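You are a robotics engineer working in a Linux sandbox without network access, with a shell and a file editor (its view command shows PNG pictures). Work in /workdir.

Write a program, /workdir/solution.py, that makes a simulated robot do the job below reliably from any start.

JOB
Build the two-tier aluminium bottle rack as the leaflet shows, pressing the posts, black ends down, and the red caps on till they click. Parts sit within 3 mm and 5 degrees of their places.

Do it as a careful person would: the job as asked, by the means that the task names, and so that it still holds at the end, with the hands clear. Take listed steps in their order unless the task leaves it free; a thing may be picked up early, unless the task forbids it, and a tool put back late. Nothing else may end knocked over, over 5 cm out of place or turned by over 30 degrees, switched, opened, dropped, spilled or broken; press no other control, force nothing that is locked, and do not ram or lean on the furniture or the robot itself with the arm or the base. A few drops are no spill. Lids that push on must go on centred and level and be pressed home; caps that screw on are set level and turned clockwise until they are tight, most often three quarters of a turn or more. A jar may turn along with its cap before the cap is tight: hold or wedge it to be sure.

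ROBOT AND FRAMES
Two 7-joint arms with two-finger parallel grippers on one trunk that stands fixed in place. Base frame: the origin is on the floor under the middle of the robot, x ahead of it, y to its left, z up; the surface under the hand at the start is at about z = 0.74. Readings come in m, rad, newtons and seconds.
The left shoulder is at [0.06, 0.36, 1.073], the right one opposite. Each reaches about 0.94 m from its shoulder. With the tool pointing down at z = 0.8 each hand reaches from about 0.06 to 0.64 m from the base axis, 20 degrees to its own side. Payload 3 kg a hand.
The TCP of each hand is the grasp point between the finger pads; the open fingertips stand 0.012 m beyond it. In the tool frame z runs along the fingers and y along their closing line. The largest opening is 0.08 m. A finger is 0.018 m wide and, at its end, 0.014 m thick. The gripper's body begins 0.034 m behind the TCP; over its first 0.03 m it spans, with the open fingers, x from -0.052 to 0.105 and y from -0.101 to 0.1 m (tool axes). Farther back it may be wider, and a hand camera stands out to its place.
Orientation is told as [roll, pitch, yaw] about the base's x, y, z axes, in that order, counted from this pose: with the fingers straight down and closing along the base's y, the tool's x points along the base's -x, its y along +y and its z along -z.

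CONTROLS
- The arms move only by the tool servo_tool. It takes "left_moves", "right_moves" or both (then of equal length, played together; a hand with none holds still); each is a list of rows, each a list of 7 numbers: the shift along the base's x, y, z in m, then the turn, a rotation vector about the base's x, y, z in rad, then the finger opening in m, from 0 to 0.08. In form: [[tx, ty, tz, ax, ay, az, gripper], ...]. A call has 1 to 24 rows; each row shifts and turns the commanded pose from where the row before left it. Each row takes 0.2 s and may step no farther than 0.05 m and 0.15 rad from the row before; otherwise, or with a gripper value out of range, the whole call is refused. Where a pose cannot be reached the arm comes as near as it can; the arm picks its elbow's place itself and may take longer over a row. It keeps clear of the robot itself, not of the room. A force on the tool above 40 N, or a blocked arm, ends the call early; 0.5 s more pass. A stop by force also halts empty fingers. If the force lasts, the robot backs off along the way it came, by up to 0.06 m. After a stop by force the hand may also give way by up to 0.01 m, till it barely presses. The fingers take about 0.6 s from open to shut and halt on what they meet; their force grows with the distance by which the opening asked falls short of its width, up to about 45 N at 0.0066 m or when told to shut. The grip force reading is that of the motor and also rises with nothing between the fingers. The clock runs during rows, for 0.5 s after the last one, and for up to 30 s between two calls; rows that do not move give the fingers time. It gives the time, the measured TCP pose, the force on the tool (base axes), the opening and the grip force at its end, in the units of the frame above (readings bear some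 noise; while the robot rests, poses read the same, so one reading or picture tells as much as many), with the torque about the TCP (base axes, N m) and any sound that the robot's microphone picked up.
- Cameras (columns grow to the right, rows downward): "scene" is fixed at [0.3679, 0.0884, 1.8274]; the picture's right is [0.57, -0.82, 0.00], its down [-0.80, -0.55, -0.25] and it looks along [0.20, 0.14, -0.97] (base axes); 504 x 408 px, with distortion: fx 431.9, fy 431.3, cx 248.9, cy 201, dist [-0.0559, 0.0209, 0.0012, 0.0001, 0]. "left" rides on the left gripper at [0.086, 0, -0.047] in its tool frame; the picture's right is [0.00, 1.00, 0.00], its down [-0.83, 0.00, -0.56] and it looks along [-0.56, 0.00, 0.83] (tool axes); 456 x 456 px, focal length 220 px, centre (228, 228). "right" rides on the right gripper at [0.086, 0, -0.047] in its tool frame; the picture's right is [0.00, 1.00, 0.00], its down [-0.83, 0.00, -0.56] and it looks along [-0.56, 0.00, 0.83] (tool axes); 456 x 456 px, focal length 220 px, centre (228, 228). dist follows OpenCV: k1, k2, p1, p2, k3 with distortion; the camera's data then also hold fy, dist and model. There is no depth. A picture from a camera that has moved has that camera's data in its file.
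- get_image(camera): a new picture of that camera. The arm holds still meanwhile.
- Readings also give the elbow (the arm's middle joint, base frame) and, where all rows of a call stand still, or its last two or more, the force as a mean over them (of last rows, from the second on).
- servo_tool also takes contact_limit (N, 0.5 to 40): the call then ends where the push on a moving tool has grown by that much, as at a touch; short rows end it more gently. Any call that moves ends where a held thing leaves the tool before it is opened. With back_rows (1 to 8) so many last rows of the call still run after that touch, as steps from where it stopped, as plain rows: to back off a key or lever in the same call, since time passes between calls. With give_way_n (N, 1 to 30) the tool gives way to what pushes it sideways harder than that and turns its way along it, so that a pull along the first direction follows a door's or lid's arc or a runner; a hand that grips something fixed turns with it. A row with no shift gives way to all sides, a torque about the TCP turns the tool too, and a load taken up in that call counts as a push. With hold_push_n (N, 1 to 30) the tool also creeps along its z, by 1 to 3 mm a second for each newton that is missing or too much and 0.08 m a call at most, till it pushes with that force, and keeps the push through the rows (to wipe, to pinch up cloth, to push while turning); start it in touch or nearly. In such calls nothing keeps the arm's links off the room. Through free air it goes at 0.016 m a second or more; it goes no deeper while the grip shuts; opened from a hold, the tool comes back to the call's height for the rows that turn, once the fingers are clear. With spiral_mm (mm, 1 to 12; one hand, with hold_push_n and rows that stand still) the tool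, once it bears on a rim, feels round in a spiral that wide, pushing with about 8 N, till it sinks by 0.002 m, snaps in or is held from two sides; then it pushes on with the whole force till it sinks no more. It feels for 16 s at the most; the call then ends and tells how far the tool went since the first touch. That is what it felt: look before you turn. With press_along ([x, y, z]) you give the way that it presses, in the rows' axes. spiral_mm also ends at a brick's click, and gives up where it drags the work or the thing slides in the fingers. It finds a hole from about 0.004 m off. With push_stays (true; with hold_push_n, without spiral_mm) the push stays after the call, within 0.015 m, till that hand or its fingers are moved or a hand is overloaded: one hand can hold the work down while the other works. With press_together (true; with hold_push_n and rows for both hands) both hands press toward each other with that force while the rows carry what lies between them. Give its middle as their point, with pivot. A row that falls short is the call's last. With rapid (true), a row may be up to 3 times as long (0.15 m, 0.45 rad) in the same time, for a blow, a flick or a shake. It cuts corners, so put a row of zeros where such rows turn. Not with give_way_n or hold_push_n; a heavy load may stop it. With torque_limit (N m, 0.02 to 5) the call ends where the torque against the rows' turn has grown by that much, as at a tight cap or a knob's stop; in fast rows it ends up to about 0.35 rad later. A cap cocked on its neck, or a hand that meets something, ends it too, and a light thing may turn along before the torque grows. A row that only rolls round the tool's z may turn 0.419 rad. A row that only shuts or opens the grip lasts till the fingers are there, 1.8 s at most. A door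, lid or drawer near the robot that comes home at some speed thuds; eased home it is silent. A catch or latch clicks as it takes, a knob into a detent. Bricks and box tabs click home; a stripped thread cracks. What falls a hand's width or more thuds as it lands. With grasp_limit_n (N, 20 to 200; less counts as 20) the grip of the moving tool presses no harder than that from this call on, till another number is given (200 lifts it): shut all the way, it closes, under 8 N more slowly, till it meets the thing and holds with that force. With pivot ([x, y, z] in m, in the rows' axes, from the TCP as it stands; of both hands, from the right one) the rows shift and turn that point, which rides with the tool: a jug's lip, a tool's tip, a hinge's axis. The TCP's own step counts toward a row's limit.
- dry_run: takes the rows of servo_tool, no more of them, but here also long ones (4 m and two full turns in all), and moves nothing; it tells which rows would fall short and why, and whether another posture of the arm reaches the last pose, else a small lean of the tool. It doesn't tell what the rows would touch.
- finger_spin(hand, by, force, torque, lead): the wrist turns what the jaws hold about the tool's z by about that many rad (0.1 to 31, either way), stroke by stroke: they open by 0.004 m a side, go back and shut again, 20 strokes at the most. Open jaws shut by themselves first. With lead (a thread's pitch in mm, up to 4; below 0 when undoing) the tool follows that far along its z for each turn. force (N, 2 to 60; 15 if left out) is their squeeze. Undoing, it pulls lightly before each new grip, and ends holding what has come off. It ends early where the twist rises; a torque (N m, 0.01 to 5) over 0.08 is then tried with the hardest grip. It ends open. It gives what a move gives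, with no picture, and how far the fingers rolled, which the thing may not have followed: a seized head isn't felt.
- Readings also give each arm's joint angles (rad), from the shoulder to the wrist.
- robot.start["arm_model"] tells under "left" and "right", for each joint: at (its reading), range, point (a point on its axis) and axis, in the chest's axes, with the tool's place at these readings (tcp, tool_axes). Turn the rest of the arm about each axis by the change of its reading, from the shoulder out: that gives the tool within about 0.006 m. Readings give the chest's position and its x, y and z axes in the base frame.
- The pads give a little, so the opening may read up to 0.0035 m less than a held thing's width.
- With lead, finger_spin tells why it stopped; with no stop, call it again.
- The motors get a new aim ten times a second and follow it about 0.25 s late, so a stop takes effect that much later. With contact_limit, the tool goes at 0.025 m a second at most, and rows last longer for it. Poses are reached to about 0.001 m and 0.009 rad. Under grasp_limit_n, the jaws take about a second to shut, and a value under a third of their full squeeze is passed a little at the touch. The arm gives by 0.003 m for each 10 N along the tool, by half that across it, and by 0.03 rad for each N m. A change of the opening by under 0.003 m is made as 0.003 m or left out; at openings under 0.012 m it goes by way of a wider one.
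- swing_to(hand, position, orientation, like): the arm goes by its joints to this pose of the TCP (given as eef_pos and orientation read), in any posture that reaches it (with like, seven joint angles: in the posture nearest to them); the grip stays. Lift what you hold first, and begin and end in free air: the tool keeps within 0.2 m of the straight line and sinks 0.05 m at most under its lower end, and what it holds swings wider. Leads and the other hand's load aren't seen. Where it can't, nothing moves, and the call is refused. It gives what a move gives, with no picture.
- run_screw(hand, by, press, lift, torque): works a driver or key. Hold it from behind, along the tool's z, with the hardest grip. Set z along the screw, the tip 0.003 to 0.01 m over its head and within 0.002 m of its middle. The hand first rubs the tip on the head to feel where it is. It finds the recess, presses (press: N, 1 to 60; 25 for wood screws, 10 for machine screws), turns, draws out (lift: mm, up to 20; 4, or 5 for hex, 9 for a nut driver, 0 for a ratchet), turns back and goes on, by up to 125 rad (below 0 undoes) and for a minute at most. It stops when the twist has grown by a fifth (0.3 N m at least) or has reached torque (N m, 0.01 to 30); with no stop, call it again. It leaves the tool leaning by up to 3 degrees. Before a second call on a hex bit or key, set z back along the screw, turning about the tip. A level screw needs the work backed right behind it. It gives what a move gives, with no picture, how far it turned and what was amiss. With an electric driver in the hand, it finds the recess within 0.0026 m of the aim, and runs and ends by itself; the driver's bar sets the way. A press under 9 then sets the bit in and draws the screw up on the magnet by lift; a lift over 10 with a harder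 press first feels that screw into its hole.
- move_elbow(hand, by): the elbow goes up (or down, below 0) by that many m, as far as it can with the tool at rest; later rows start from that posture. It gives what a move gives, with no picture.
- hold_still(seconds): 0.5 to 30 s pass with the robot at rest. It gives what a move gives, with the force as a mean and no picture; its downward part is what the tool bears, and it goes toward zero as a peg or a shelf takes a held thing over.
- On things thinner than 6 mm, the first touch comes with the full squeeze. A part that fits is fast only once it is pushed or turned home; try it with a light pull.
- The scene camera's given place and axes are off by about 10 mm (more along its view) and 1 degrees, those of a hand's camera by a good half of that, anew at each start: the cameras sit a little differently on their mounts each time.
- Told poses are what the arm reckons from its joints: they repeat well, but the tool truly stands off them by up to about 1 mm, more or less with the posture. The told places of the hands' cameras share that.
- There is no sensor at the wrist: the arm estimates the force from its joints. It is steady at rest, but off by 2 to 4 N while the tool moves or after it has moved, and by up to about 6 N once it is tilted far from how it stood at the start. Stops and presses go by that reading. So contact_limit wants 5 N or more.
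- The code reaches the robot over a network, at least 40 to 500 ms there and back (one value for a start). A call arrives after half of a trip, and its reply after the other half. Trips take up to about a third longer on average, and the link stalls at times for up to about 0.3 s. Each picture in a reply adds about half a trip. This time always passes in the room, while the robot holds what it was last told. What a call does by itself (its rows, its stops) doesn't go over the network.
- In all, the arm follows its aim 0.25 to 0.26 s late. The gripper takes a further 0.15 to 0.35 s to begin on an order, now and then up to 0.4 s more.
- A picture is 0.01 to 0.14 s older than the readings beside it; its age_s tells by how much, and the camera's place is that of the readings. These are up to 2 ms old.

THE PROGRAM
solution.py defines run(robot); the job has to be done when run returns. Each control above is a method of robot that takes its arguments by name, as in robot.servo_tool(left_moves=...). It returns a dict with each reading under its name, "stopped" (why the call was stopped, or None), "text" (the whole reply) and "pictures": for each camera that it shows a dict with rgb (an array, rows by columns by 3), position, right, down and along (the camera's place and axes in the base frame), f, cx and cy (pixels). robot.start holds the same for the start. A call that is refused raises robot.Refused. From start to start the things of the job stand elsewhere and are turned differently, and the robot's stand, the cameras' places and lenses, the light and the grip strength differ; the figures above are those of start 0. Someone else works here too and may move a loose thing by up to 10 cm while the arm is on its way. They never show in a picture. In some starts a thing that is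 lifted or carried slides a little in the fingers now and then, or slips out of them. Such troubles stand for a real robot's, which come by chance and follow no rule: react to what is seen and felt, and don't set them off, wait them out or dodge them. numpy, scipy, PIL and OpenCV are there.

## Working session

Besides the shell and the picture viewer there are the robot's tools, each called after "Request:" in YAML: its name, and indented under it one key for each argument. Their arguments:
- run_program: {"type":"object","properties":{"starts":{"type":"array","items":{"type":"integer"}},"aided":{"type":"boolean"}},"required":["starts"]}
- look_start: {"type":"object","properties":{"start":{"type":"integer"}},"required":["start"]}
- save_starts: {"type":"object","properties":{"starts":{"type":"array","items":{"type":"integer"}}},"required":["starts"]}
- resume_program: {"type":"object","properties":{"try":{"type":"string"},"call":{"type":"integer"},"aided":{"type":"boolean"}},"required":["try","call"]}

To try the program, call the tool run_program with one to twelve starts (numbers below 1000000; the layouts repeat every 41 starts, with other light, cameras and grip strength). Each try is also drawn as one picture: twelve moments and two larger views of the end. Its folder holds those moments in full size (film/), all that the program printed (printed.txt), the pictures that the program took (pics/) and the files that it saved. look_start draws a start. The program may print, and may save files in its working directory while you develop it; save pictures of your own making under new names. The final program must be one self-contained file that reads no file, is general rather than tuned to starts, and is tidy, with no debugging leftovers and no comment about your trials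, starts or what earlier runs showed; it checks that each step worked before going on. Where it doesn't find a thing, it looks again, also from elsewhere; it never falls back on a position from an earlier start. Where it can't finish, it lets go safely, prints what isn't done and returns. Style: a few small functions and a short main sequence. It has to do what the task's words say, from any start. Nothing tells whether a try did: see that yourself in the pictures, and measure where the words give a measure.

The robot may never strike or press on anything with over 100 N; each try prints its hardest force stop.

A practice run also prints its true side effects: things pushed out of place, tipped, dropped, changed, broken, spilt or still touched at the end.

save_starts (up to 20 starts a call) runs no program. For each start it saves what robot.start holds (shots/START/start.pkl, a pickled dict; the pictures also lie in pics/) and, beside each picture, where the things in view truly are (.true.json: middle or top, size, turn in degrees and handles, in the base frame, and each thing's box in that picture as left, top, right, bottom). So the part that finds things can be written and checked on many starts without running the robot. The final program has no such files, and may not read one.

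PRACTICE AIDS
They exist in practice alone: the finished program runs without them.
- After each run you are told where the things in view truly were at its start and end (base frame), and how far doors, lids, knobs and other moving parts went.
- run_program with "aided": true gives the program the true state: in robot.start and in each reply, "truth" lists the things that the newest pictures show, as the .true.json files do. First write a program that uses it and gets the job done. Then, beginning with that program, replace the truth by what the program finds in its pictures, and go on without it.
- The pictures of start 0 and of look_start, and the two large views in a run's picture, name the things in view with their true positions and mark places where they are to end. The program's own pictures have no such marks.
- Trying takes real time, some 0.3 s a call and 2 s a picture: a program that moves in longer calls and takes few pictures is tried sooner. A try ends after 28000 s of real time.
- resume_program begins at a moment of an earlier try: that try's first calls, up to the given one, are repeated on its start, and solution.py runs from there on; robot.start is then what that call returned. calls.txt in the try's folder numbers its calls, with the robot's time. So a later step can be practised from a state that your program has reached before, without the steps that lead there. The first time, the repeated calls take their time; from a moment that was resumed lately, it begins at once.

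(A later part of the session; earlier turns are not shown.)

Request:
run_program:
  starts: [36,38,39,19,22]
  aided: true

```text
start 36: the program ran to its end; ended at 1702 s after 894 calls; force stops 0; side effects: none; picture: runs/024_start36/film.png
truly, at the start (base frame, m): rack base frame middle [0.635, 0.214, 0.765], turned 32.0 degrees; rack shelf middle [0.486, 0.506, 0.768], turned 160.0 degrees; rack shelf middle [0.78, 0.571, 0.772], turned 162.0 degrees; corner joint middle [0.659, -0.029, 0.775], turned -87.0 degrees; corner joint middle [0.662, -0.091, 0.775], turned -87.0 degrees; corner joint middle [0.665, -0.153, 0.775], turned -87.0 degrees; corner joint middle [0.668, -0.215, 0.775], turned -87.0 degrees; long rail middle [0.562, -0.104, 0.754], turned -87.0 degrees; short rail middle [0.606, -0.042, 0.754], turned -87.0 degrees; long rail middle [0.515, -0.106, 0.754], turned -87.0 degrees; short rail middle [0.612, -0.162, 0.754], turned -87.0 degrees; back guard rail middle [0.71, -0.119, 0.763], turned -87.0 degrees; long post middle [0.757, -0.004, 0.794], turned -87.0 degrees; long post middle [0.759, -0.049, 0.794], turned -87.0 degrees; long post middle [0.761, -0.094, 0.794], turned -87.0 degrees; long post middle [0.763, -0.139, 0.794], turned -87.0 degrees
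truly, at the end (base frame, m): rack shelf middle [0.388, 0.083, 0.779], turned 90.0 degrees; rack shelf middle [0.388, 0.083, 0.903], turned 90.0 degrees; corner joint middle [0.431, 0.186, 0.879], turned 180.0 degrees; corner joint middle [0.432, -0.02, 0.879], turned 90.0 degrees; corner joint middle [0.346, 0.186, 0.879], turned -90.0 degrees; corner joint middle [0.346, -0.02, 0.879], turned 1.0 degrees; long rail middle [0.339, 0.083, 0.878], turned -90.0 degrees; back guard rail middle [0.71, -0.119, 0.763], turned -87.0 degrees; long post middle [0.339, -0.027, 0.818], turned -90.0 degrees; long post middle [0.339, 0.193, 0.818], turned -91.0 degrees; short post middle [0.765, -0.184, 0.766], turned -87.0 degrees; red end cap middle [0.438, 0.193, 0.903], turned 90.0 degrees; short post middle [0.768, -0.229, 0.766], turned -87.0 degrees; red end cap middle [0.45, 0.044, 0.778], turned 17.0 degrees; yellow t-shirt middle [0.593, -0.42, 0.772], its own corners (two of the hem, then the upper outer ends) [[0.514, -0.425, 0.741], [0.586, -0.417, 0.741], [0.643, -0.519, 0.741], [0.538, -0.344, 0.741]], the middle of its top edge [0.677, -0.443, 0.745], 20% lying open; blue shelf tray middle [0.658, 0.493, 0.749], turned -85.0 degrees
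Trouble: the shelf left the fingers
Trouble: the long post left the fingers
Trouble: the shelf left the fingers
Trouble: the red cap left the fingers
Trouble: the red cap left the fingers
Trouble: no red cap can be taken
Trouble: no red cap can be taken
Trouble: no red cap can be taken
Trouble: no red cap can be taken
Trouble: no red cap can be taken
Trouble: no red cap can be taken
Trouble: no red cap can be taken
Not done (gave up after several tries); still to fit: red cap, short post, short post, guard rail

start 38: the program ran to its end; ended at 1226 s after 520 calls; force stops 0; side effects: none; picture: runs/024_start38/film.png
truly, at the start (base frame, m): rack base frame middle [0.71, 0.305, 0.765], turned 158.0 degrees; rack shelf middle [0.614, 0.646, 0.773], turned -79.0 degrees; rack shelf middle [0.781, 0.638, 0.773], turned -85.0 degrees; corner joint middle [0.719, 0.078, 0.775], turned -89.0 degrees; corner joint middle [0.72, 0.016, 0.775], turned -89.0 degrees; corner joint middle [0.722, -0.046, 0.775], turned -89.0 degrees; corner joint middle [0.723, -0.108, 0.775], turned -89.0 degrees; long rail middle [0.621, 0.006, 0.754], turned -89.0 degrees; short rail middle [0.666, 0.067, 0.754], turned -89.0 degrees; long rail middle [0.574, 0.005, 0.754], turned -89.0 degrees; short rail middle [0.669, -0.053, 0.754], turned -89.0 degrees; back guard rail middle [0.768, -0.013, 0.763], turned -89.0 degrees; long post middle [0.818, 0.101, 0.794], turned -89.0 degrees; long post middle [0.819, 0.056, 0.794], turned -89.0 degrees; long post middle [0.82, 0.011, 0.794], turned -89.0 degrees; long post middle [0.82, -0.034, 0.794], turned -89.0 degrees
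truly, at the end (base frame, m): rack base frame middle [0.388, 0.184, 0.765], turned 91.0 degrees; rack shelf middle [0.389, 0.184, 0.779], turned -89.0 degrees; rack shelf middle [0.781, 0.638, 0.773], turned -85.0 degrees; corner joint middle [0.726, 0.083, 0.775], turned -86.0 degrees; corner joint middle [0.727, 0.016, 0.773], turned -89.0 degrees; corner joint middle [0.722, -0.046, 0.775], turned -89.0 degrees; corner joint middle [0.723, -0.108, 0.775], turned -89.0 degrees; long rail middle [0.619, 0.006, 0.754], turned -89.0 degrees; short rail middle [0.658, 0.077, 0.754], turned -96.0 degrees; long rail middle [0.574, 0.005, 0.754], turned -89.0 degrees; short rail middle [0.669, -0.056, 0.754], turned -89.0 degrees; back guard rail middle [0.768, -0.013, 0.763], turned -89.0 degrees; long post middle [0.439, 0.075, 0.818], turned -89.0 degrees; long post middle [0.437, 0.295, 0.818], turned -89.0 degrees; long post middle [0.339, 0.074, 0.818], turned -89.0 degrees; long post middle [0.683, 0.046, 0.754], turned 11.0 degrees
Trouble: the shelf left the fingers
Trouble: the long post left the fingers
Trouble: the long post left the fingers
Trouble: the long post left the fingers
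Trouble: no long post can be taken
Trouble: no long post can be taken
Trouble: no long post can be taken
Trouble: no long post can be taken
Trouble: no long post can be taken
Trouble: no long post can be taken
Not done (gave up after several tries); still to fit: long post, corner joint, corner joint, corner joint, corner joint, short rail, short rail, long rail, long rail, shelf, red cap, red cap, short post, short post, guard rail

start 39: the program ran to its end; ended at 1492 s after 790 calls; force stops 0; side effects: none; picture: runs/024_start39/film.png
truly, at the start (base frame, m): rack base frame middle [0.572, 0.177, 0.765], turned -160.0 degrees; rack shelf middle [0.53, 0.483, 0.77], turned 15.0 degrees; rack shelf middle [0.738, 0.53, 0.773], turned -88.0 degrees; corner joint middle [0.661, -0.033, 0.775], turned -92.0 degrees; corner joint middle [0.659, -0.095, 0.775], turned -92.0 degrees; corner joint middle [0.657, -0.157, 0.775], turned -92.0 degrees; corner joint middle [0.655, -0.219, 0.775], turned -92.0 degrees; long rail middle [0.559, -0.1, 0.754], turned -92.0 degrees; short rail middle [0.608, -0.041, 0.754], turned -92.0 degrees; long rail middle [0.512, -0.098, 0.754], turned -92.0 degrees; short rail middle [0.604, -0.161, 0.754], turned -92.0 degrees; back guard rail middle [0.705, -0.126, 0.763], turned -92.0 degrees; long post middle [0.761, -0.016, 0.794], turned -92.0 degrees; long post middle [0.759, -0.061, 0.794], turned -92.0 degrees; long post middle [0.758, -0.106, 0.794], turned -92.0 degrees; long post middle [0.756, -0.151, 0.794], turned -92.0 degrees
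truly, at the end (base frame, m): rack base frame middle [0.387, 0.073, 0.765], turned -90.0 degrees; rack shelf middle [0.387, 0.074, 0.779], turned 90.0 degrees; rack shelf middle [0.388, 0.075, 0.903], turned -90.0 degrees; corner joint middle [0.343, 0.177, 0.879], turned -90.0 degrees; corner joint middle [0.43, 0.177, 0.879], turned -180.0 degrees; corner joint middle [0.431, -0.029, 0.879], turned 90.0 degrees; long rail middle [0.337, 0.074, 0.878], turned 90.0 degrees; short rail middle [0.387, 0.184, 0.878], turned -180.0 degrees; back guard rail middle [0.705, -0.126, 0.763], turned -92.0 degrees; long post middle [0.337, -0.037, 0.818], turned -90.0 degrees; long post middle [0.336, 0.183, 0.818], turned -90.0 degrees; long post middle [0.436, 0.184, 0.818], turned -90.0 degrees; short post middle [0.755, -0.195, 0.766], turned -92.0 degrees; red end cap middle [0.336, 0.184, 0.903], turned -89.0 degrees; short post middle [0.568, -0.167, 0.754], turned 89.0 degrees; red end cap middle [0.338, -0.036, 0.903], turned -90.0 degrees
Trouble: the long rail left the fingers
Trouble: the short post left the fingers
Trouble: the fingers missed the short post
Trouble: the fingers missed the short post
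Trouble: the fingers missed the short post
Trouble: the fingers missed the short post
Trouble: the fingers missed the short post
Trouble: the fingers missed the short post
Not done (gave up after several tries); still to fit: short post, short post, guard rail

start 19: the program ran to its end; ended at 1609 s after 767 calls; force stops 0; side effects: none; picture: runs/024_start19/film.png
truly, at the start (base frame, m): rack base frame middle [0.615, 0.243, 0.765], turned -105.0 degrees; rack shelf middle [0.565, 0.594, 0.773], turned -76.0 degrees; rack shelf middle [0.736, 0.539, 0.773], turned -91.0 degrees; corner joint middle [0.656, 0.028, 0.775], turned -81.0 degrees; corner joint middle [0.666, -0.033, 0.775], turned -81.0 degrees; corner joint middle [0.675, -0.094, 0.775], turned -81.0 degrees; corner joint middle [0.685, -0.155, 0.775], turned -81.0 degrees; long rail middle [0.568, -0.056, 0.754], turned -81.0 degrees; short rail middle [0.605, 0.01, 0.754], turned -81.0 degrees; long rail middle [0.522, -0.064, 0.754], turned -81.0 degrees; short rail middle [0.624, -0.108, 0.754], turned -81.0 degrees; back guard rail middle [0.717, -0.055, 0.763], turned -81.0 degrees; long post middle [0.751, 0.064, 0.794], turned -81.0 degrees; long post middle [0.758, 0.02, 0.794], turned -81.0 degrees; long post middle [0.765, -0.025, 0.794], turned -81.0 degrees; long post middle [0.772, -0.069, 0.794], turned -81.0 degrees
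truly, at the end (base frame, m): rack base frame middle [0.396, 0.145, 0.765], turned -90.0 degrees; rack shelf middle [0.397, 0.145, 0.779], turned -90.0 degrees; rack shelf middle [0.736, 0.539, 0.773], turned -91.0 degrees; corner joint middle [0.44, 0.043, 0.88], turned 91.0 degrees; corner joint middle [0.438, 0.248, 0.879], turned -180.0 degrees; corner joint middle [0.354, 0.042, 0.88], turned -1.0 degrees; corner joint middle [0.352, 0.248, 0.879], turned -90.0 degrees; long rail middle [0.346, 0.145, 0.879], turned -89.0 degrees; short rail middle [0.408, 0.106, 0.778], turned -30.0 degrees; long rail middle [0.446, 0.146, 0.879], turned -90.0 degrees; short rail middle [0.397, 0.036, 0.879], turned -179.0 degrees; back guard rail middle [0.717, -0.056, 0.763], turned -81.0 degrees; long post middle [0.447, 0.036, 0.819], turned -90.0 degrees; long post middle [0.445, 0.255, 0.818], turned -89.0 degrees; long post middle [0.347, 0.035, 0.819], turned -89.0 degrees; long post middle [0.345, 0.255, 0.818], turned -90.0 degrees
Trouble: the long post left the fingers
Trouble: the short rail left the fingers
Trouble: no short rail can be taken
Trouble: no short rail can be taken
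Trouble: no short rail can be taken
Trouble: no short rail can be taken
Trouble: no short rail can be taken
Trouble: no short rail can be taken
Trouble: no short rail can be taken
Not done (gave up after several tries); still to fit: short rail, shelf, red cap, red cap, short post, short post, guard rail

start 22: the program ran to its end; ended at 1796 s after 982 calls; force stops 0; side effects: none; picture: runs/024_start22/film.png
truly, at the start (base frame, m): rack base frame middle [0.596, 0.315, 0.765], turned 178.0 degrees; rack shelf middle [0.55, 0.656, 0.773], turned 112.0 degrees; rack shelf middle [0.737, 0.627, 0.773], turned -92.0 degrees; corner joint middle [0.67, 0.079, 0.775], turned -92.0 degrees; corner joint middle [0.667, 0.017, 0.775], turned -92.0 degrees; corner joint middle [0.665, -0.045, 0.775], turned -92.0 degrees; corner joint middle [0.663, -0.107, 0.775], turned -92.0 degrees; long rail middle [0.567, 0.012, 0.754], turned -92.0 degrees; short rail middle [0.616, 0.07, 0.754], turned -92.0 degrees; long rail middle [0.52, 0.014, 0.754], turned -92.0 degrees; short rail middle [0.612, -0.049, 0.754], turned -92.0 degrees; back guard rail middle [0.713, -0.015, 0.763], turned -92.0 degrees; long post middle [0.769, 0.095, 0.794], turned -92.0 degrees; long post middle [0.768, 0.051, 0.794], turned -92.0 degrees; long post middle [0.766, 0.006, 0.794], turned -92.0 degrees; long post middle [0.764, -0.039, 0.794], turned -92.0 degrees
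truly, at the end (base frame, m): rack shelf middle [0.381, 0.181, 0.779], turned 93.0 degrees; rack shelf middle [0.381, 0.181, 0.903], turned -87.0 degrees; corner joint middle [0.343, 0.076, 0.879], turned 3.0 degrees; corner joint middle [0.333, 0.282, 0.879], turned -88.0 degrees; corner joint middle [0.429, 0.08, 0.879], turned 93.0 degrees; corner joint middle [0.419, 0.286, 0.879], turned -177.0 degrees; long rail middle [0.331, 0.179, 0.878], turned -87.0 degrees; back guard rail middle [0.431, 0.183, 0.938], turned -87.0 degrees; long post middle [0.326, 0.289, 0.818], turned -87.0 degrees; long post middle [0.337, 0.069, 0.818], turned -87.0 degrees; long post middle [0.426, 0.294, 0.818], turned -177.0 degrees; short post middle [0.425, 0.293, 0.915], turned -88.0 degrees; red end cap middle [0.337, 0.069, 0.903], turned -87.0 degrees; short post middle [0.436, 0.074, 0.915], turned -87.0 degrees; red end cap middle [0.326, 0.289, 0.903], turned 92.0 degrees; yellow t-shirt middle [0.593, -0.32, 0.772], its own corners (two of the hem, then the upper outer ends) [[0.514, -0.325, 0.741], [0.586, -0.317, 0.741], [0.643, -0.419, 0.741], [0.538, -0.244, 0.741]], the middle of its top edge [0.677, -0.343, 0.745], 20% lying open
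Trouble: the base frame left the fingers
Trouble: the shelf left the fingers
Trouble: the long post left the fingers
Trouble: the long rail is not home
Trouble: the long rail would not go in
Trouble: the short rail left the fingers
Trouble: the red cap is not where it was
Trouble: the red cap is not where it was
The rack is built.
```

```bash
cd /workdir && ls && wc -l src/* && cat build.sh && cat src/z_spy.py
```

```text
__pycache__
build.sh
cases.py
dev.py
dims.py
e1.py
e2.py
e3.py
e4.py
e5.py
e6.py
ed.py
ev.sh
ev2.sh
exp.sh
lg.sh
lib0.py
m.jpg
p1.txt
p2.txt
p3.txt
pics
plan_all.py
runs
shots
show.py
solution.py
src
src_v1
src_v2
src_v3
src_v4
start0
t1.py
t10.py
t11.py
t12.py
t13.py
t14.py
t15.py
t16.py
t17.py
t18.py
t19.py
t2.py
t20.py
t21.py
t22.py
t23.py
t24.py
t3.py
t4.py
t5.py
t6.py
t7.py
t8.py
t9.py
tab.py
tab2.py
v
   85 src/a_geom.py
  152 src/b_shapes.py
  175 src/c_view.py
  113 src/d_fit.py
  145 src/e_hand.py
  129 src/f_bench.py
   73 src/g_survey.py
   94 src/h_plan.py
  139 src/i_work.py
  200 src/j_seek.py
  216 src/k_build.py
   74 src/z_spy.py
 1595 total
#!/bin/bash
# ./build.sh [final]
cd /workdir
if [ "$1" = final ]; then cat src/[a-y]_*.py | grep -v '#dev$' > solution.py; else cat src/[a-z]_*.py > solution.py; fi
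python3 -m py_compile solution.py && wc -l solution.py


import pickle, time, os
LOG = open("log.txt", "w")
def log(*a):
    print(*a, file=LOG, flush=True)
def fmt(T): return f"{np.round(T[:3,3]*1000,1)} yaw {np.degrees(yaw_of(T)):.1f} tilt {np.degrees(np.arccos(min(1,abs(T[2,2])))):.1f}"
np.set_printoptions(linewidth=200, suppress=True)
def names(things): return [(KINDS[sh].name if sh in KINDS else "rim" if sh is TRAY else "label" if sh is LABEL else "rack", T) for sh, T in things]
class Spy:
    def __init__(s, robot):
        s.r = robot; s.start = robot.start; s.Refused = robot.Refused; s.n = 0; s.last = robot.start; s.k = 0; s.im = None; s.drop = None
        s.notes = open("notes.pkl", "wb")
        s.tape = open("tape.pkl", "wb"); pickle.dump(("start", {}, robot.start), s.tape)
    def __getattr__(s, name):
        def call(**kw):
            if name == "servo_tool" and s.drop is not None:
                key = next(k for k in kw if k.endswith("_moves")); rows = kw[key]
                if rows[0][6] == 0 and len(kw) == 1 and max(np.abs(np.array(rows)[:, :3]).max(1)) > 0.002:
                    if s.drop < len(rows):
                        j = max(0, s.drop); s.drop = None
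                        kw = {key: (rows[:j] + [r[:6] + [0.04] for r in rows[j:j + 3]])[:24]}
                        s.r.servo_tool(**kw); s.n += 1; pickle.dump((name, kw, s.last), s.tape)
                        kw = {key: [[0.0] * 7] * 5}; log("INJECTED DROP")
                    else:
                        s.drop -= len(rows)
            r = getattr(s.r, name)(**kw); s.n += 1; s.last = r
            pickle.dump((name, kw, r), s.tape); s.tape.flush()
            return r
        return call
    def extra(s, h):
        t = [l for l in s.last["text"].split("\n") if not l.startswith(("left", "right", "chest", "clock", "stops so far"))]
        t = ["TOUCH" if "changed by as much" in l else l[:230] for l in t]
        return f"#{s.n} t={s.last['clock']} F={s.last[h + '_ft_force']} " + " | ".join(t)
    def note(s, what, view=None, others=(), **kw):
        if view is not None:
            kw.update(camera=view.camera, others=names(others))
        pickle.dump((what, s.n, kw), s.notes); s.notes.flush()
    def keep(s, view, hand):
        s.im = None; view.n = s.n; view.truth = s.last.get("truth"); log(f"  look #{s.n} {hand.name}")
    def case(s, bench, part, hint, far, near, frame):
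        t = None
        if frame is not None:
            words = part.name.split(); m = apply(frame, part.shape.middle)
            c = [t for v in near + far for t in (v.truth or []) if words[0] in t["name"] and words[-1] in t["name"]]
            t = min(c, key=lambda t: np.linalg.norm(t["centre"] - m), default=None)
            if t: log("   truth", t["centre"], t["yaw"], t["tilt"])
        s.note("case", kind=part.name, hint=hint, truth=t, last=part.frame, found=frame, far=[(v.n, v.camera) for v in far], near=[(v.n, v.camera) for v in near],
               things=names(bench.things(without=part)), built=names(bench.built))
    def overlay(s, v, items, others):
        if s.im is None:
            s.im = cv2.resize(np.clip(255 * (v.rgb[:, :, ::-1] / 255) ** 0.7, 0, 255).astype(np.uint8), None, fx=2, fy=2, interpolation=cv2.INTER_CUBIC); s.k = 0
        for sh, T in items:
            P = apply(T, sh.points); ok = v.shows(P, items + list(others))
            for u, w in (v.project(P[ok])[0] + 0.5) * 2 - 0.5:
                cv2.circle(s.im, (int(round(u)), int(round(w))), 0, [(0, 255, 0), (255, 0, 255), (0, 255, 255)][s.k % 3], -1)
        s.k += 1
        cv2.imwrite(f"o{s.n:03d}.jpg", s.im, [1, 90])

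DROPS = 0.17
_pick, _fit = pick, fit
def pick(bench, part, plan):
    r = bench.robot
    if "rnd" not in r.__dict__: r.rnd = np.random.default_rng(int(abs(r.start["left_eef_pos"][0] * 1e4 + r.start["pictures"]["left"]["rgb"].sum())))
    r.drop = None
    _pick(bench, part, plan)
    if not part.strayed and r.rnd.random() < DROPS: r.drop = int(r.rnd.integers(0, 18))
_run = run
def run(robot):
    try:
        _run(robot)
    except Exception as e:
        log("EXC", __import__("traceback").format_exc()[-900:])
        print("EXC", repr(e)[:80])
```

```bash
cd /workdir && cat src/a_geom.py src/b_shapes.py src/c_view.py src/d_fit.py
```

```text
import contextlib
import copy
import itertools
from collections import namedtuple
from functools import cache, cached_property

import cv2
import numpy as np
from scipy.optimize import least_squares
from scipy.spatial import KDTree
from scipy.spatial.transform import Rotation

MM = 0.001
X, Y, Z = np.eye(3)
UP = Z
FINGERS_DOWN = np.diag([-1.0, 1.0, -1.0])
TABLE = 0.74


class Trouble(Exception):
    """A step went wrong."""


# ---------------------------------------------------------------- poses (4 x 4 matrices)

def pose(at=(0, 0, 0), yaw=0.0, axes=None):
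    result = np.eye(4)
    result[:3, :3] = Rotation.from_rotvec(UP * yaw).as_matrix() if axes is None else axes
    result[:3, 3] = at
    return result


def tool_pose(at, yaw=0.0, pitch=0.0, roll=0.0):
    return pose(at, axes=Rotation.from_euler("xyz", [roll, pitch, yaw]).as_matrix() @ FINGERS_DOWN)


def unit(vector):
    return vector / np.linalg.norm(vector, axis=-1, keepdims=True)


def inverse(frame):
    return np.linalg.inv(frame)


def apply(frame, points):
    return np.asarray(points) @ frame[:3, :3].T + frame[:3, 3]


def raised(frame, height):
    return pose(UP * height) @ frame


def turned(vector):
    return pose(axes=Rotation.from_rotvec(vector).as_matrix())


def nudged(frame, step):
    """The frame shifted by step[:3] and turned about its own origin by step[3:] (base axes)."""
    return pose(frame[:3, 3] + step[:3], axes=Rotation.from_rotvec(step[3:]).as_matrix() @ frame[:3, :3])


def difference(to, start):
    """The step for which nudged(start, step) is to."""
    turn = Rotation.from_matrix(to[:3, :3] @ start[:3, :3].T).as_rotvec()
    return np.concatenate([to[:3, 3] - start[:3, 3], turn])


def gaps(one, other):
    """Distance and angle between two poses."""
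    step = difference(one, other)
    return np.linalg.norm(step[:3]), np.linalg.norm(step[3:])


def lean_of(frame):
    """The angle between the frame's z and the upright, whichever way it points."""
    return np.arccos(np.minimum(1.0, np.abs(frame[..., 2, 2])))


def yaw_of(frame):
    return np.arctan2(-frame[..., 0, 1], frame[..., 1, 1])


def wrapped(angle, period=2 * np.pi):
    return (angle + period / 2) % period - period / 2


# ---------------------------------------------------------------- the kit (sizes in mm, origins at the foot)

METAL, BLACK, RED = range(3)


def box_corners(boxes):
    return np.array([corner for low, high in boxes for corner in itertools.product(*zip(low, high))])


class Shape:
    """A part as coloured boxes, points along its edges, and points on its plain faces."""

    def __init__(self, pieces):
        self.boxes, self.colours, self.points, self.directions, self.plain = (np.concatenate(p) for p in zip(*pieces))
        self.middle = (self.points.min(0) + self.points.max(0)) / 2
        self.half = self.points.max(0) - self.middle

    def placed(self, frame):
        """This shape as a piece of a larger one; the frame turns by quarter turns only."""
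        return (np.sort(apply(frame, self.boxes), axis=1), self.colours, apply(frame, self.points),
                self.directions @ frame[:3, :3].T, apply(frame, self.plain))

    @cached_property
    def skin(self):
        """Points along the edges and all over the top of wide plates."""
        plates = [itertools.product(np.arange(low[0], high[0], 8 * MM), np.arange(low[1], high[1], 8 * MM), high[2:])
                  for low, high in self.boxes if min((high - low)[:2]) > 0.03]
        return np.array([*self.points, *itertools.chain(*plates)])

    @cached_property
    def paint(self):
        """Points well inside the shape, as many for each of its colours, and their colours."""
        random, points = np.random.default_rng(0), []
        for colour in np.unique(self.colours):
            low, high = self.boxes[self.colours == colour].transpose(1, 0, 2)
            inset, volume = np.minimum(0.45 * (high - low), 5 * MM), (high - low).prod(1)
            which = random.choice(len(low), 14, p=volume / volume.sum())
            points.append(random.uniform((low + inset)[which], (high - inset)[which]))
        return np.concatenate(points), np.repeat(np.unique(self.colours), 14)


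def piece(lines=(), boxes=(), plain=(), colour=METAL):
    points, directions = [np.zeros((0, 3))], [np.zeros((0, 3))]
    for start, end in np.array(lines, float) * MM:
        length = np.linalg.norm(end - start)
        count = max(2, int(length / (3.5 * MM if length > 0.05 else 2 * MM)))
        points.append(np.linspace(start, end, count + 2)[1:-1])
        directions.append(np.tile((end - start) / length, (count, 1)))
    boxes = (np.reshape(boxes, (-1, 2, 3)) + [[0.15], [-0.15]]) * MM
    return (boxes, np.full(len(boxes), colour), np.concatenate(points), np.concatenate(directions),
            np.reshape(plain, (-1, 3)) * MM)


def square(x, y, z, half_x, half_y):
    return [(x + i * half_x, y + j * half_y, z) for i, j in ((-1, -1), (1, -1), (1, 1), (-1, 1))]


def outline(corners):
    return list(zip(corners, corners[1:] + corners[:1]))


def block(x, y, half_x, half_y, foot, head, colour=METAL, taper=(0, 0)):
    """An upright box from foot to head, whose head end may be chamfered by taper in x and y."""
    shoulder = head - np.sign(head - foot) * 2.8 if any(taper) else head
    levels = [square(x, y, foot, half_x, half_y), square(x, y, shoulder, half_x, half_y)]
    if any(taper):
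        levels.append(square(x, y, head, half_x - taper[0], half_y - taper[1]))
    lines = [line for level in levels for line in outline(level)]
    lines += [line for lower, upper in zip(levels, levels[1:]) for line in zip(lower, upper)]
    boxes = [np.sort([(*level[0][:2], foot), level[2]], axis=0) for level in levels[1:]]
    return piece(lines, boxes, colour=colour)


def spigot(x, y, foot, head):
    return block(x, y, 7.5, 7.5, foot, head, BLACK, (2.2, 2.2))


def post(length):
    foot, collar, head = (square(0, 0, z, 9.9, 9.9) for z in (0, 7.5, length))
    return Shape([piece(outline(foot) + outline(collar), [(foot[0], (9.9, 9.9, 7.8))], colour=BLACK),
                  piece(outline(head) + outline(square(0, 0, length, 7.6, 7.6)) + list(zip(foot, head)),
                        [(collar[0], head[2])])])


def rail(length):
    """A channel that is open below."""
    profile = [(-10, 0), (-10, 19.7), (10, 19.7), (10, 0), (8, 0), (8, 17.7), (-8, 17.7), (-8, 0)]
    near, far = ([(x, y, z) for y, z in profile] for x in (-length / 2, length / 2))
    plates = [((-length / 2, y, z), (length / 2, y + width, 19.7)) for y, z, width in ((-10, 0, 2), (8, 0, 2), (-10, 17.7, 20))]
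    return Shape([piece(outline(near) + outline(far) + [(near[i], far[i]) for i in (0, 1, 2, 3, 5, 6)], plates)])


def cap():
    foot, shoulder, top = square(0, 0, 0.4, 9.7, 9.7), square(0, 0, 21.5, 9.7, 9.7), square(0, 0, 22, 9.2, 9.2)
    lines = outline(foot) + outline(top) + list(zip(foot, shoulder)) + outline(square(0, 0, 0.4, 7.6, 7.6))
    return Shape([piece(lines, [(foot[0], (9.7, 9.7, 21.3))], colour=RED)])


CORNERS = [(-110, -50), (110, -50), (110, 50), (-110, 50)]
BASE = Shape([block(x, y, 10, 10, 4, 24, BLACK) for x, y in CORNERS] + [spigot(x, y, 24, 50) for x, y in CORNERS]
             + [block(0, y, 100, 9.8, 4, 23.8) for y in (-50, 50)] + [block(x, 0, 9.8, 40, 4, 23.8) for x in (-110, 110)]
             + [piece(plain=[(x, 0, 10) for x in range(-70, 71, 20)])])
LABEL = Shape([block(0, -60, 30, 0.2, 8, 18, RED)])
SHELF = Shape([piece(outline(square(0, 0, 3, 122, 62)), [((-122, -62, 0), (122, 62, 3))],
                     [(side * x, y, 3) for side in (-1, 1) for x in (45, 65, 85) for y in range(-45, 46, 15)]),
               block(0, 0, 2.9, 39.8, 3, 29.8)] + [piece(outline(square(x, y, 3, 8.3, 8.3))) for x, y in CORNERS])
JOINT = Shape([spigot(0, 0, 20, 0), block(0, 0, 9.8, 9.8, 20, 40, BLACK), spigot(0, 0, 40, 62),
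               block(17, 0, 7, 7.6, 22, 38, BLACK, (0, 2.2)), block(0, 17, 7.6, 7, 22, 38, BLACK, (2.2, 0))])
GUARD = Shape([block(0, 0, 100, 9.9, 18, 37.8)] + [block(x, 0, 9.9, 9.9, 18, 38, BLACK) for x in (-110, 110)]
              + [spigot(x, 0, 18, 0) for x in (-110, 110)])
CAP, LONG_POST, SHORT_POST, LONG_RAIL, SHORT_RAIL = cap(), post(100), post(45), rail(199), rail(79)
RAILS = LONG_RAIL, SHORT_RAIL

TRAY_PLACES = ([(LONG_POST, -112.5 + 45 * i, 52) for i in range(4)] + [(SHORT_POST, x, 52) for x in (67.5, 112.5)]
               + [(JOINT, -99 + 62 * i, -54) for i in range(4)] + [(CAP, 109, y) for y in (-117, -177)]
               + [(SHORT_RAIL, x, -100) for x in (-82, 38)] + [(LONG_RAIL, -22, y) for y in (-147, -194)]
               + [(GUARD, 0, 0)])
SOCKETS = [(x, y) for shape, x, y in TRAY_PLACES if shape is JOINT] + [(-110, 0), (110, 0)]
FULL_TRAY = Shape([shape.placed(pose((x * MM, y * MM, 0))) for shape, x, y in TRAY_PLACES])
TRAY = Shape([piece(outline(square(0, -72.5, 8, 134 - inset, 148.5 - inset))) for inset in (0, 4)]
             + [piece(outline(square(x, y, z, half, half))) for x, y in SOCKETS for z, half in ((8, 8), (8, 11), (0, 11))])

QUARTERS, HALVES = np.arange(4) * np.pi / 2, np.arange(2) * np.pi


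def grips(places, ways, width=20):
    return [(np.array(at) * MM, way, width * MM) for at in places for way in ways]


# grips: place, closing line and width, the best first; turns: those that leave the part the same; entry: its way in
Kind = namedtuple("Kind", "name grips turns entry clicks")
KINDS = {
    BASE: Kind("base frame", grips([(x, y, 17) for x in (0, -30, 30) for y in (-50, 50)], [Y]), HALVES, 0, False),
    SHELF: Kind("shelf", grips([(0, y, 20) for y in (0, -15, 15, -30, 30)], [X], 6), HALVES, 26 * MM, False),
    LONG_POST: Kind("long post", grips([(0, 0, z) for z in (82, 55, 92, 20)], [X, Y]), QUARTERS, 22 * MM, True),
    SHORT_POST: Kind("short post", grips([(0, 0, 32), (0, 0, 13)], [X, Y]) + grips([(0, 0, 22.5)], [Z], 45),
                     QUARTERS, 18 * MM, True),
    CAP: Kind("red cap", grips([(0, 0, 11)], [X, Y]) + grips([(0, 0, 11)], [Z], 22), QUARTERS, 18 * MM, True),
    JOINT: Kind("corner joint", grips([(0, 0, 54), (0, 0, 57)], [X, Y], 15) + grips([(7, 0, 30)], [X], 34)
                + grips([(0, 7, 30)], [Y], 34) + grips([(0, 0, 31)], [Z], 62), [0.0], 20 * MM, False),
    SHORT_RAIL: Kind("short rail", grips([(x, 0, 10) for x in (0, -20, 20, -32, 32)], [Y, Z]), HALVES, 20 * MM, False),
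    LONG_RAIL: Kind("long rail", grips([(x, 0, 10) for x in (-25, 25, -55, 55, -90, 90)], [Y, Z]), HALVES, 20 * MM, False),
    GUARD: Kind("guard rail", grips([(x, 0, 29) for x in (-30, 30, -60, 60, -88, 88, -111, 111)], [Y, Z])
                + grips([(x, 0, 19) for x in (-110, 110)], [Z], 38), HALVES, 18 * MM, False),
}


def alike(shape, frame):
    """The poses in which the part looks the same as in this one."""
    return [frame @ pose(yaw=turn) for turn in KINDS[shape].turns]


# ---------------------------------------------------------------- pictures

TONES = np.array([[1 / 3, 0.25, 0.2], [1 / 3, 0.0, -0.4], [1 / 3, -0.25, 0.2]], np.float32)
ANGLES = 12


def finger_boxes(gap):
    """What the fingers and the gripper's body fill, in the tool frame."""
    spans = [(10, 0, 15, -10, 11), (10, 0, 18, -15, -10), (11, 2, 22, -22, -15), (12, 6, 28, -45, -22)]
    boxes = [np.array([[-34, -102, -100], [34, 102, -33]]) * MM]
    for side, (width, inner, outer, back, front) in itertools.product((-1, 1), spans):
        near, far = sorted(side * (gap / 2 + reach * MM) for reach in (inner, outer))
        boxes.append([[-width * MM, near, back * MM], [width * MM, far, front * MM]])
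    return np.array(boxes)


def blocked(points, eye, boxes):
    """Which points lie behind one of the boxes as seen from the eye (all in the boxes' frame)."""
    rays = eye - points
    rays[np.abs(rays) < 1e-9] = 1e-9
    hidden = np.zeros(len(points), bool)
    for low, high in boxes:
        first, second = (low - points) / rays, (high - points) / rays
        enter, leave = np.minimum(first, second).max(1), np.maximum(first, second).min(1)
        hidden |= (enter < leave) & (leave > 0) & (enter < 1)
    return hidden


class View:
    """A picture of a hand camera, with the pose and opening of that hand."""

    def __init__(self, picture, tool, gap, mount):
        axes = np.array([picture["right"], picture["down"], picture["along"]], float).T
        self.told = pose(picture["position"], axes=Rotation.from_matrix(axes).as_matrix())
        self.camera = self.told @ mount
        self.focal = picture["f"]
        self.centre = np.array([picture["cx"], picture["cy"]]) - 0.5
        self.rgb = np.asarray(picture["rgb"], np.float32)
        self.tones = self.rgb @ TONES
        self.smooth = cv2.GaussianBlur(self.tones, (0, 0), 0.6)
        self.size = np.array(self.rgb.shape[1::-1])
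        self.tool, self.gap = tool, gap
        grey = self.smooth[..., 0]
        self.grain = max(0.35, 1.5 * float(np.median(np.abs(grey[:, 2:] - grey[:, :-2]))) / 2)
        self.maps, self.colours = {}, None

    def project(self, points):
        """Pixels and depths of points given in the base frame."""
        local = (points - self.camera[:3, 3]) @ self.camera[:3, :3]
        depth = np.maximum(local[..., 2], 1e-3)
        return local[..., :2] / depth[..., None] * self.focal + self.centre, depth

    def inside(self, pixels):
        return ((pixels > 4) & (pixels < self.size - 5)).all(-1)

    def shows(self, points, others):
        """Which points are in the picture and hidden neither by the fingers nor by the (shape, pose) pairs."""
        pixels, depth = self.project(points)
        seen = self.inside(pixels) & (depth > 0.02)
        for boxes, frame in [(finger_boxes(self.gap), self.tool)] + [(s.boxes, f) for s, f in others]:
            back = inverse(frame)
            seen[seen] = ~blocked(apply(back, points[seen]), apply(back, self.camera[:3, 3]), boxes)
        return seen

    def sample(self, image, pixels):
        flat = pixels.reshape(len(pixels), -1, 2).astype(np.float32)
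        values = cv2.remap(image, flat, None, cv2.INTER_LINEAR, borderMode=cv2.BORDER_REPLICATE)
        return values.reshape(pixels.shape[:-1] + image.shape[2:])

    def normals(self, points, directions):
        """Pixels of edge points, and the edges' unit normals in the picture."""
        pixels, _ = self.project(points)
        along = self.project(points + directions * 1e-4)[0] - pixels
        along /= np.linalg.norm(along, axis=-1, keepdims=True) + 1e-12
        return pixels, np.stack([-along[..., 1], along[..., 0]], -1)

    def slopes(self, pixels, normals, steps):
        """How fast the colour changes along each normal, at all steps but the first and the last."""
        line = pixels[:, None] + steps[:, None] * normals[:, None]
        along = normals[:, None, ::-1] * (1, -1)
        profile = sum(self.sample(self.smooth, line + shift * along) for shift in (-2, -1, 0, 1, 2)) / 5
        return np.linalg.norm(profile[:, 2:] - profile[:, :-2], axis=2)

    def nearest_edges(self, pixels, normals, spread):
        """For each pixel, the offset along its normal to the likeliest edge, and that edge's clearness."""
        steps = np.arange(-np.ceil(2.5 * spread) - 1.5, np.ceil(2.5 * spread) + 1.6, 0.5)
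        slope = self.slopes(pixels, normals, steps)
        before, here, after = slope[:, :-2], slope[:, 1:-1], slope[:, 2:]
        clear = here ** 2 / (here ** 2 + (4 * self.grain) ** 2) * ((here >= before) & (here > after))
        merit = clear * here ** 0.25 * np.exp(-0.5 * (steps[2:-2] / spread) ** 2)
        best = np.arange(len(pixels)), merit.argmax(1)
        bend = np.minimum(before[best] - 2 * here[best] + after[best], -1e-6)
        return steps[2:-2][best[1]] + 0.25 * np.clip((before[best] - after[best]) / bend, -1, 1), clear[best]

    def edge_maps(self, blur):
        """For each direction, how near each pixel lies to a clear edge across it (0 to 1)."""
        if 0 not in self.maps:
            u, v = np.meshgrid(np.arange(-6, 7), np.arange(-6, 7))
            slopes, crests = [], []
            for angle in np.arange(ANGLES) * np.pi / ANGLES:
                across, along = u * np.cos(angle) + v * np.sin(angle), v * np.cos(angle) - u * np.sin(angle)
                kernel = across * np.exp(-0.5 * (across / 0.9) ** 2 - 0.5 * (along / 2.6) ** 2)
                slope = np.linalg.norm(cv2.filter2D(self.tones, -1, kernel / (kernel * across).sum()), axis=2)
                beside = [cv2.warpAffine(slope, np.float32([[1, 0, s * np.cos(angle)], [0, 1, s * np.sin(angle)]]),
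                                         tuple(self.size)) for s in (-1, 1)]
                slopes.append(slope)
                crests.append(slope >= np.maximum(*beside))
            slopes = np.array(slopes)
            floor = max(4 * np.median(slopes), 0.8)
            clear = slopes ** 4 / (slopes ** 4 + floor ** 4) * (slopes > 0.7 * slopes.max(0))
            self.maps[0] = (clear * np.array(crests)).astype(np.float32)
        if blur not in self.maps:
            maps = np.array([np.minimum(cv2.GaussianBlur(m, (0, 0), blur) * blur * 2.5, 1) for m in self.maps[0]])
            maps = np.concatenate([maps, maps.max(0, keepdims=True)])
            maps[:, [0, -1], :] = maps[:, :, [0, -1]] = 0.25
            self.maps[blur] = maps
        return self.maps[blur]

    def fill(self, image, boxes, frame, rim):
        """Marks the pixels that the boxes cover, and a rim of pixels round them."""
        for box in boxes:
            pixels, depths = self.project(apply(frame, box_corners([box])))
            if depths.min() > 0.005:
                hull = cv2.convexHull(np.rint(pixels).astype(np.int32))
                cv2.fillConvexPoly(image, hull, 1)
                cv2.polylines(image, [hull], True, 1, 2 * rim + 1)
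        return image

    def without(self, things):
        """A copy for a search: with maps of the colours, and blind to the fingers and to these known things."""
        view, blank = copy.copy(self), np.zeros(self.size[::-1], np.uint8)
        fingers = self.fill(blank.copy(), finger_boxes(self.gap)[1:], self.tool, 1)
        edges, known = fingers.copy(), [fingers.copy() for _ in (METAL, BLACK, RED)]
        for shape, frame in things:
            points = apply(frame, shape.points)
            pixels, depths = self.project(points[self.shows(points, things)])
            for pixel, depth in zip(np.rint(pixels).astype(int).tolist(), depths):
                cv2.circle(edges, pixel, int(np.clip(0.0022 * self.focal / depth, 2, 4)), 1, -1)
            for colour in (BLACK, RED):
                self.fill(known[colour], shape.boxes[shape.colours == colour], frame, 2)
        self.edge_maps(2)
        view.maps = {0: np.where(edges, np.float32(0.03), self.maps[0])}
        rgb = cv2.GaussianBlur(self.rgb, (0, 0), 1.5) / np.percentile(self.rgb, 80, axis=(0, 1)).astype(np.float32)
        red, green, blue = np.log(rgb + 0.03).transpose(2, 0, 1)
        grey, dark = 1 / (1 + ((red - blue) / 0.33) ** 6), 1 / (1 + (rgb.mean(2) / 0.42) ** 6)
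        spots = [cv2.morphologyEx(image, cv2.MORPH_TOPHAT, np.ones((91, 91)))
                 for image in (grey * dark, np.clip((red - green - 0.3) / 0.3, 0, 1))]
        view.colours = np.where(known, np.float32(0.2), [grey * (1 - dark), *spots])
        view.colours[:, [0, -1], :] = view.colours[:, :, [0, -1]] = 0.2
        return view

    def locate(self, points, local):
        """For many poses in the camera's frame, the points' bearings, and the rows and columns where they show."""
        x, y, z = (local[:, :, :3] @ points.T.astype(np.float32) + local[:, :, 3:]).transpose(1, 0, 2)
        x, y = x / np.maximum(z, 1e-3), y / np.maximum(z, 1e-3)
        column = np.clip(x * self.focal + self.centre[0] + 0.5, 0, self.size[0] - 1).astype(int)
        row = np.clip(y * self.focal + self.centre[1] + 0.5, 0, self.size[1] - 1).astype(int)
        return x, y, row, column

    def match(self, shape, chosen, poses, blur):
        """For many poses at once, how well edge points lie on edges, plain faces on none, and colours agree."""
        maps = self.edge_maps(blur)
        local = (inverse(self.camera) @ poses)[:, :3].astype(np.float32)
        x, y, row, column = self.locate(shape.points[chosen], local)
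        dx, dy, dz = (local[:, :, :3] @ shape.directions[chosen].T.astype(np.float32)).transpose(1, 0, 2)
        angle = np.rint(np.arctan2(x * dz - dx, dy - y * dz) * (ANGLES / np.pi)).astype(int) % ANGLES
        score = maps[angle, row, column].mean(1)
        if len(shape.plain):
            score -= 0.4 * maps[-1][self.locate(shape.plain, local)[2:]].mean(1)
        if self.colours is not None:
            points, colours = shape.paint
            score += 0.5 * (self.colours[(colours, *self.locate(points, local)[2:])].mean(1) - 1)
        return score


# ---------------------------------------------------------------- finding a shape in pictures

def leeway(across, height, tilt, turn):
    """How unsure a pose is, as six standard deviations."""
    return np.array([across, across, height, tilt, tilt, turn])


def visible(shape, frame, view, others, most=None):
    """Numbers of the shape's edge points that the view should show."""
    chosen = np.flatnonzero(view.shows(apply(frame, shape.points), [(shape, frame), *others]))
    if most and len(chosen) > most:
        chosen = chosen[np.linspace(0, len(chosen) - 1, most).astype(int)]
    return chosen


def sweep(shape, view, middle, reach, period, count, step=0.007):
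    """The best few poses on a grid of shifts (up to reach in x and y) and turns about the upright."""
    shifts = np.array(list(itertools.product(*(np.arange(-r, r + step / 2, step) for r in reach))))
    radius = np.linalg.norm(shape.points - shape.points.mean(0), axis=1).max()
    depth = np.linalg.norm(middle[:3, 3] - view.camera[:3, 3])
    blur = float(np.clip(np.round(0.7 * step / depth * view.focal), 2, 8))
    found = []
    for yaw in np.linspace(0, period, int(np.ceil(period / min(1.6 * step / radius, 0.26))), endpoint=False):
        frame = nudged(middle, np.array([0, 0, 0, 0, 0, yaw]))
        eye = apply(inverse(frame), view.camera[:3, 3])
        chosen = np.flatnonzero(~blocked(shape.points, eye, shape.boxes))
        chosen = chosen[np.linspace(0, len(chosen) - 1, 90).astype(int)]
        poses = np.tile(frame, (len(shifts), 1, 1))
        poses[:, :2, 3] += shifts
        scores = view.match(shape, chosen, poses, blur)
        found += [(scores[i], poses[i]) for i in np.argsort(-scores)[:count]]
    best = []
    for _, frame in sorted(found, key=lambda item: -item[0]):
        if len(best) < count and all(np.abs(frame - other)[:3].dot([0.7 * radius] * 3 + [1]).max() > 2.2 * step
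                                     for other in best):
            best.append(frame)
    return best


def settle(shape, frame, views, spread, others=(), blurs=(5, 3, 3, 2, 1.5), axes=np.eye(3), tries=500):
    """Improves a rough pose by shrinking random steps (spread, in the given axes); gives its score too."""
    random, score = np.random.default_rng(0), 0.0
    mean, cover, start = np.zeros(6), np.diag(spread ** 2), frame
    turn_to_base = np.kron(np.eye(2), axes)
    for blur in blurs:
        steps = np.vstack([mean, random.multivariate_normal(mean, cover, tries, check_valid="ignore")])
        moves = steps @ turn_to_base.T
        poses = np.tile(start, (len(steps), 1, 1))
        poses[:, :3, :3] = Rotation.from_rotvec(moves[:, 3:]).as_matrix() @ start[:3, :3]
        poses[:, :3, 3] += moves[:, :3]
        seen = [(view, visible(shape, frame, view, others, 160)) for view in views]
        seen = [(view, chosen) for view, chosen in seen if len(chosen) > 20]
        if not seen:
            return 0.0, start
        scores = np.average([view.match(shape, chosen, poses, blur) for view, chosen in seen], axis=0,
                            weights=[len(chosen) for _, chosen in seen])
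        scores -= 0.002 * ((steps / spread) ** 2).sum(1)
        elite = np.argsort(-scores)[:16]
        mean, cover = steps[elite[:4]].mean(0), 1.3 * np.cov(steps[elite].T) + np.diag((0.04 * spread) ** 2)
        score, frame = scores[elite[0]], poses[elite[0]]
    return score, frame


def refine(shape, frame, views, spread, others=(), expected=None, axes=np.eye(3), windows=(2.5, 2, 1.5, 1.2, 1, 1)):
    """Fits the pose to the nearest edges, to a fraction of a pixel; also gives the share of edges that agree."""
    expected = frame if expected is None else expected
    turn_to_base = np.kron(np.eye(2), axes)
    prior = turn_to_base @ np.diag(spread ** -2.0) @ turn_to_base.T
    support = 0.0
    for window in windows:
        normal_matrix, right_side, agree = prior.copy(), prior @ difference(expected, frame), []
        for view in views:
            chosen = visible(shape, frame, view, others)
            if len(chosen) < 10:
                continue
            points = apply(frame, shape.points[chosen])
            pixels, normals = view.normals(points, shape.directions[chosen] @ frame[:3, :3].T)
            offsets, clear = view.nearest_edges(pixels, normals, window)
            by_shift = np.stack([((view.project(points + 1e-5 * e)[0] - pixels) * normals).sum(1) / 1e-5
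                                 for e in np.eye(3)], 1)
            slopes = np.hstack([by_shift, np.cross(points - frame[:3, 3], by_shift)])
            weights = clear / (1 + (offsets / (0.6 * window)) ** 2) ** 2
            normal_matrix += slopes.T @ (slopes * weights[:, None])
            right_side += slopes.T @ (weights * offsets)
            agree.append(clear * np.exp(-0.5 * (offsets / 0.9) ** 2))
        if not agree:
            return 0.0, frame
        support = float(np.concatenate(agree).mean())
        frame = nudged(frame, np.linalg.solve(normal_matrix, right_side))
    return support, frame


def follow(shape, frame, view, spreads, others, axes=np.eye(3)):
    """The fit near a known pose; each wider spread has to give a clearly better one to be believed."""
    fits = [refine(shape, frame, [view], spreads[0], others, frame, axes)]
    for rank, spread in enumerate(spreads):
        rough = settle(shape, frame, [view], spread, others, axes=axes)[1]
        support, found = refine(shape, rough, [view], spread, others, frame, axes)
        log("   tier", round(support, 2), np.round(np.kron(np.eye(2), axes.T) @ difference(found, frame) * 1000, 1))  #dev
        fits.append((support - 0.07 * rank, found))
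    return max(fits, key=lambda fit: fit[0])


def best_fits(shape, seeds, views, spread, others=(), keep=4):
    """Follows up rough poses; gives the best few as (support, pose), the best first."""
    rough = sorted((settle(shape, seed, views, spread, others) for seed in seeds), key=lambda item: -item[0])
    fits = []
    for _, frame in rough[:keep]:
        _, frame = settle(shape, frame, views, spread / 2, others, (2, 2, 1.5, 1.5))
        fits.append(refine(shape, frame, views, spread, others))
    return sorted(fits, key=lambda item: -item[0])
```

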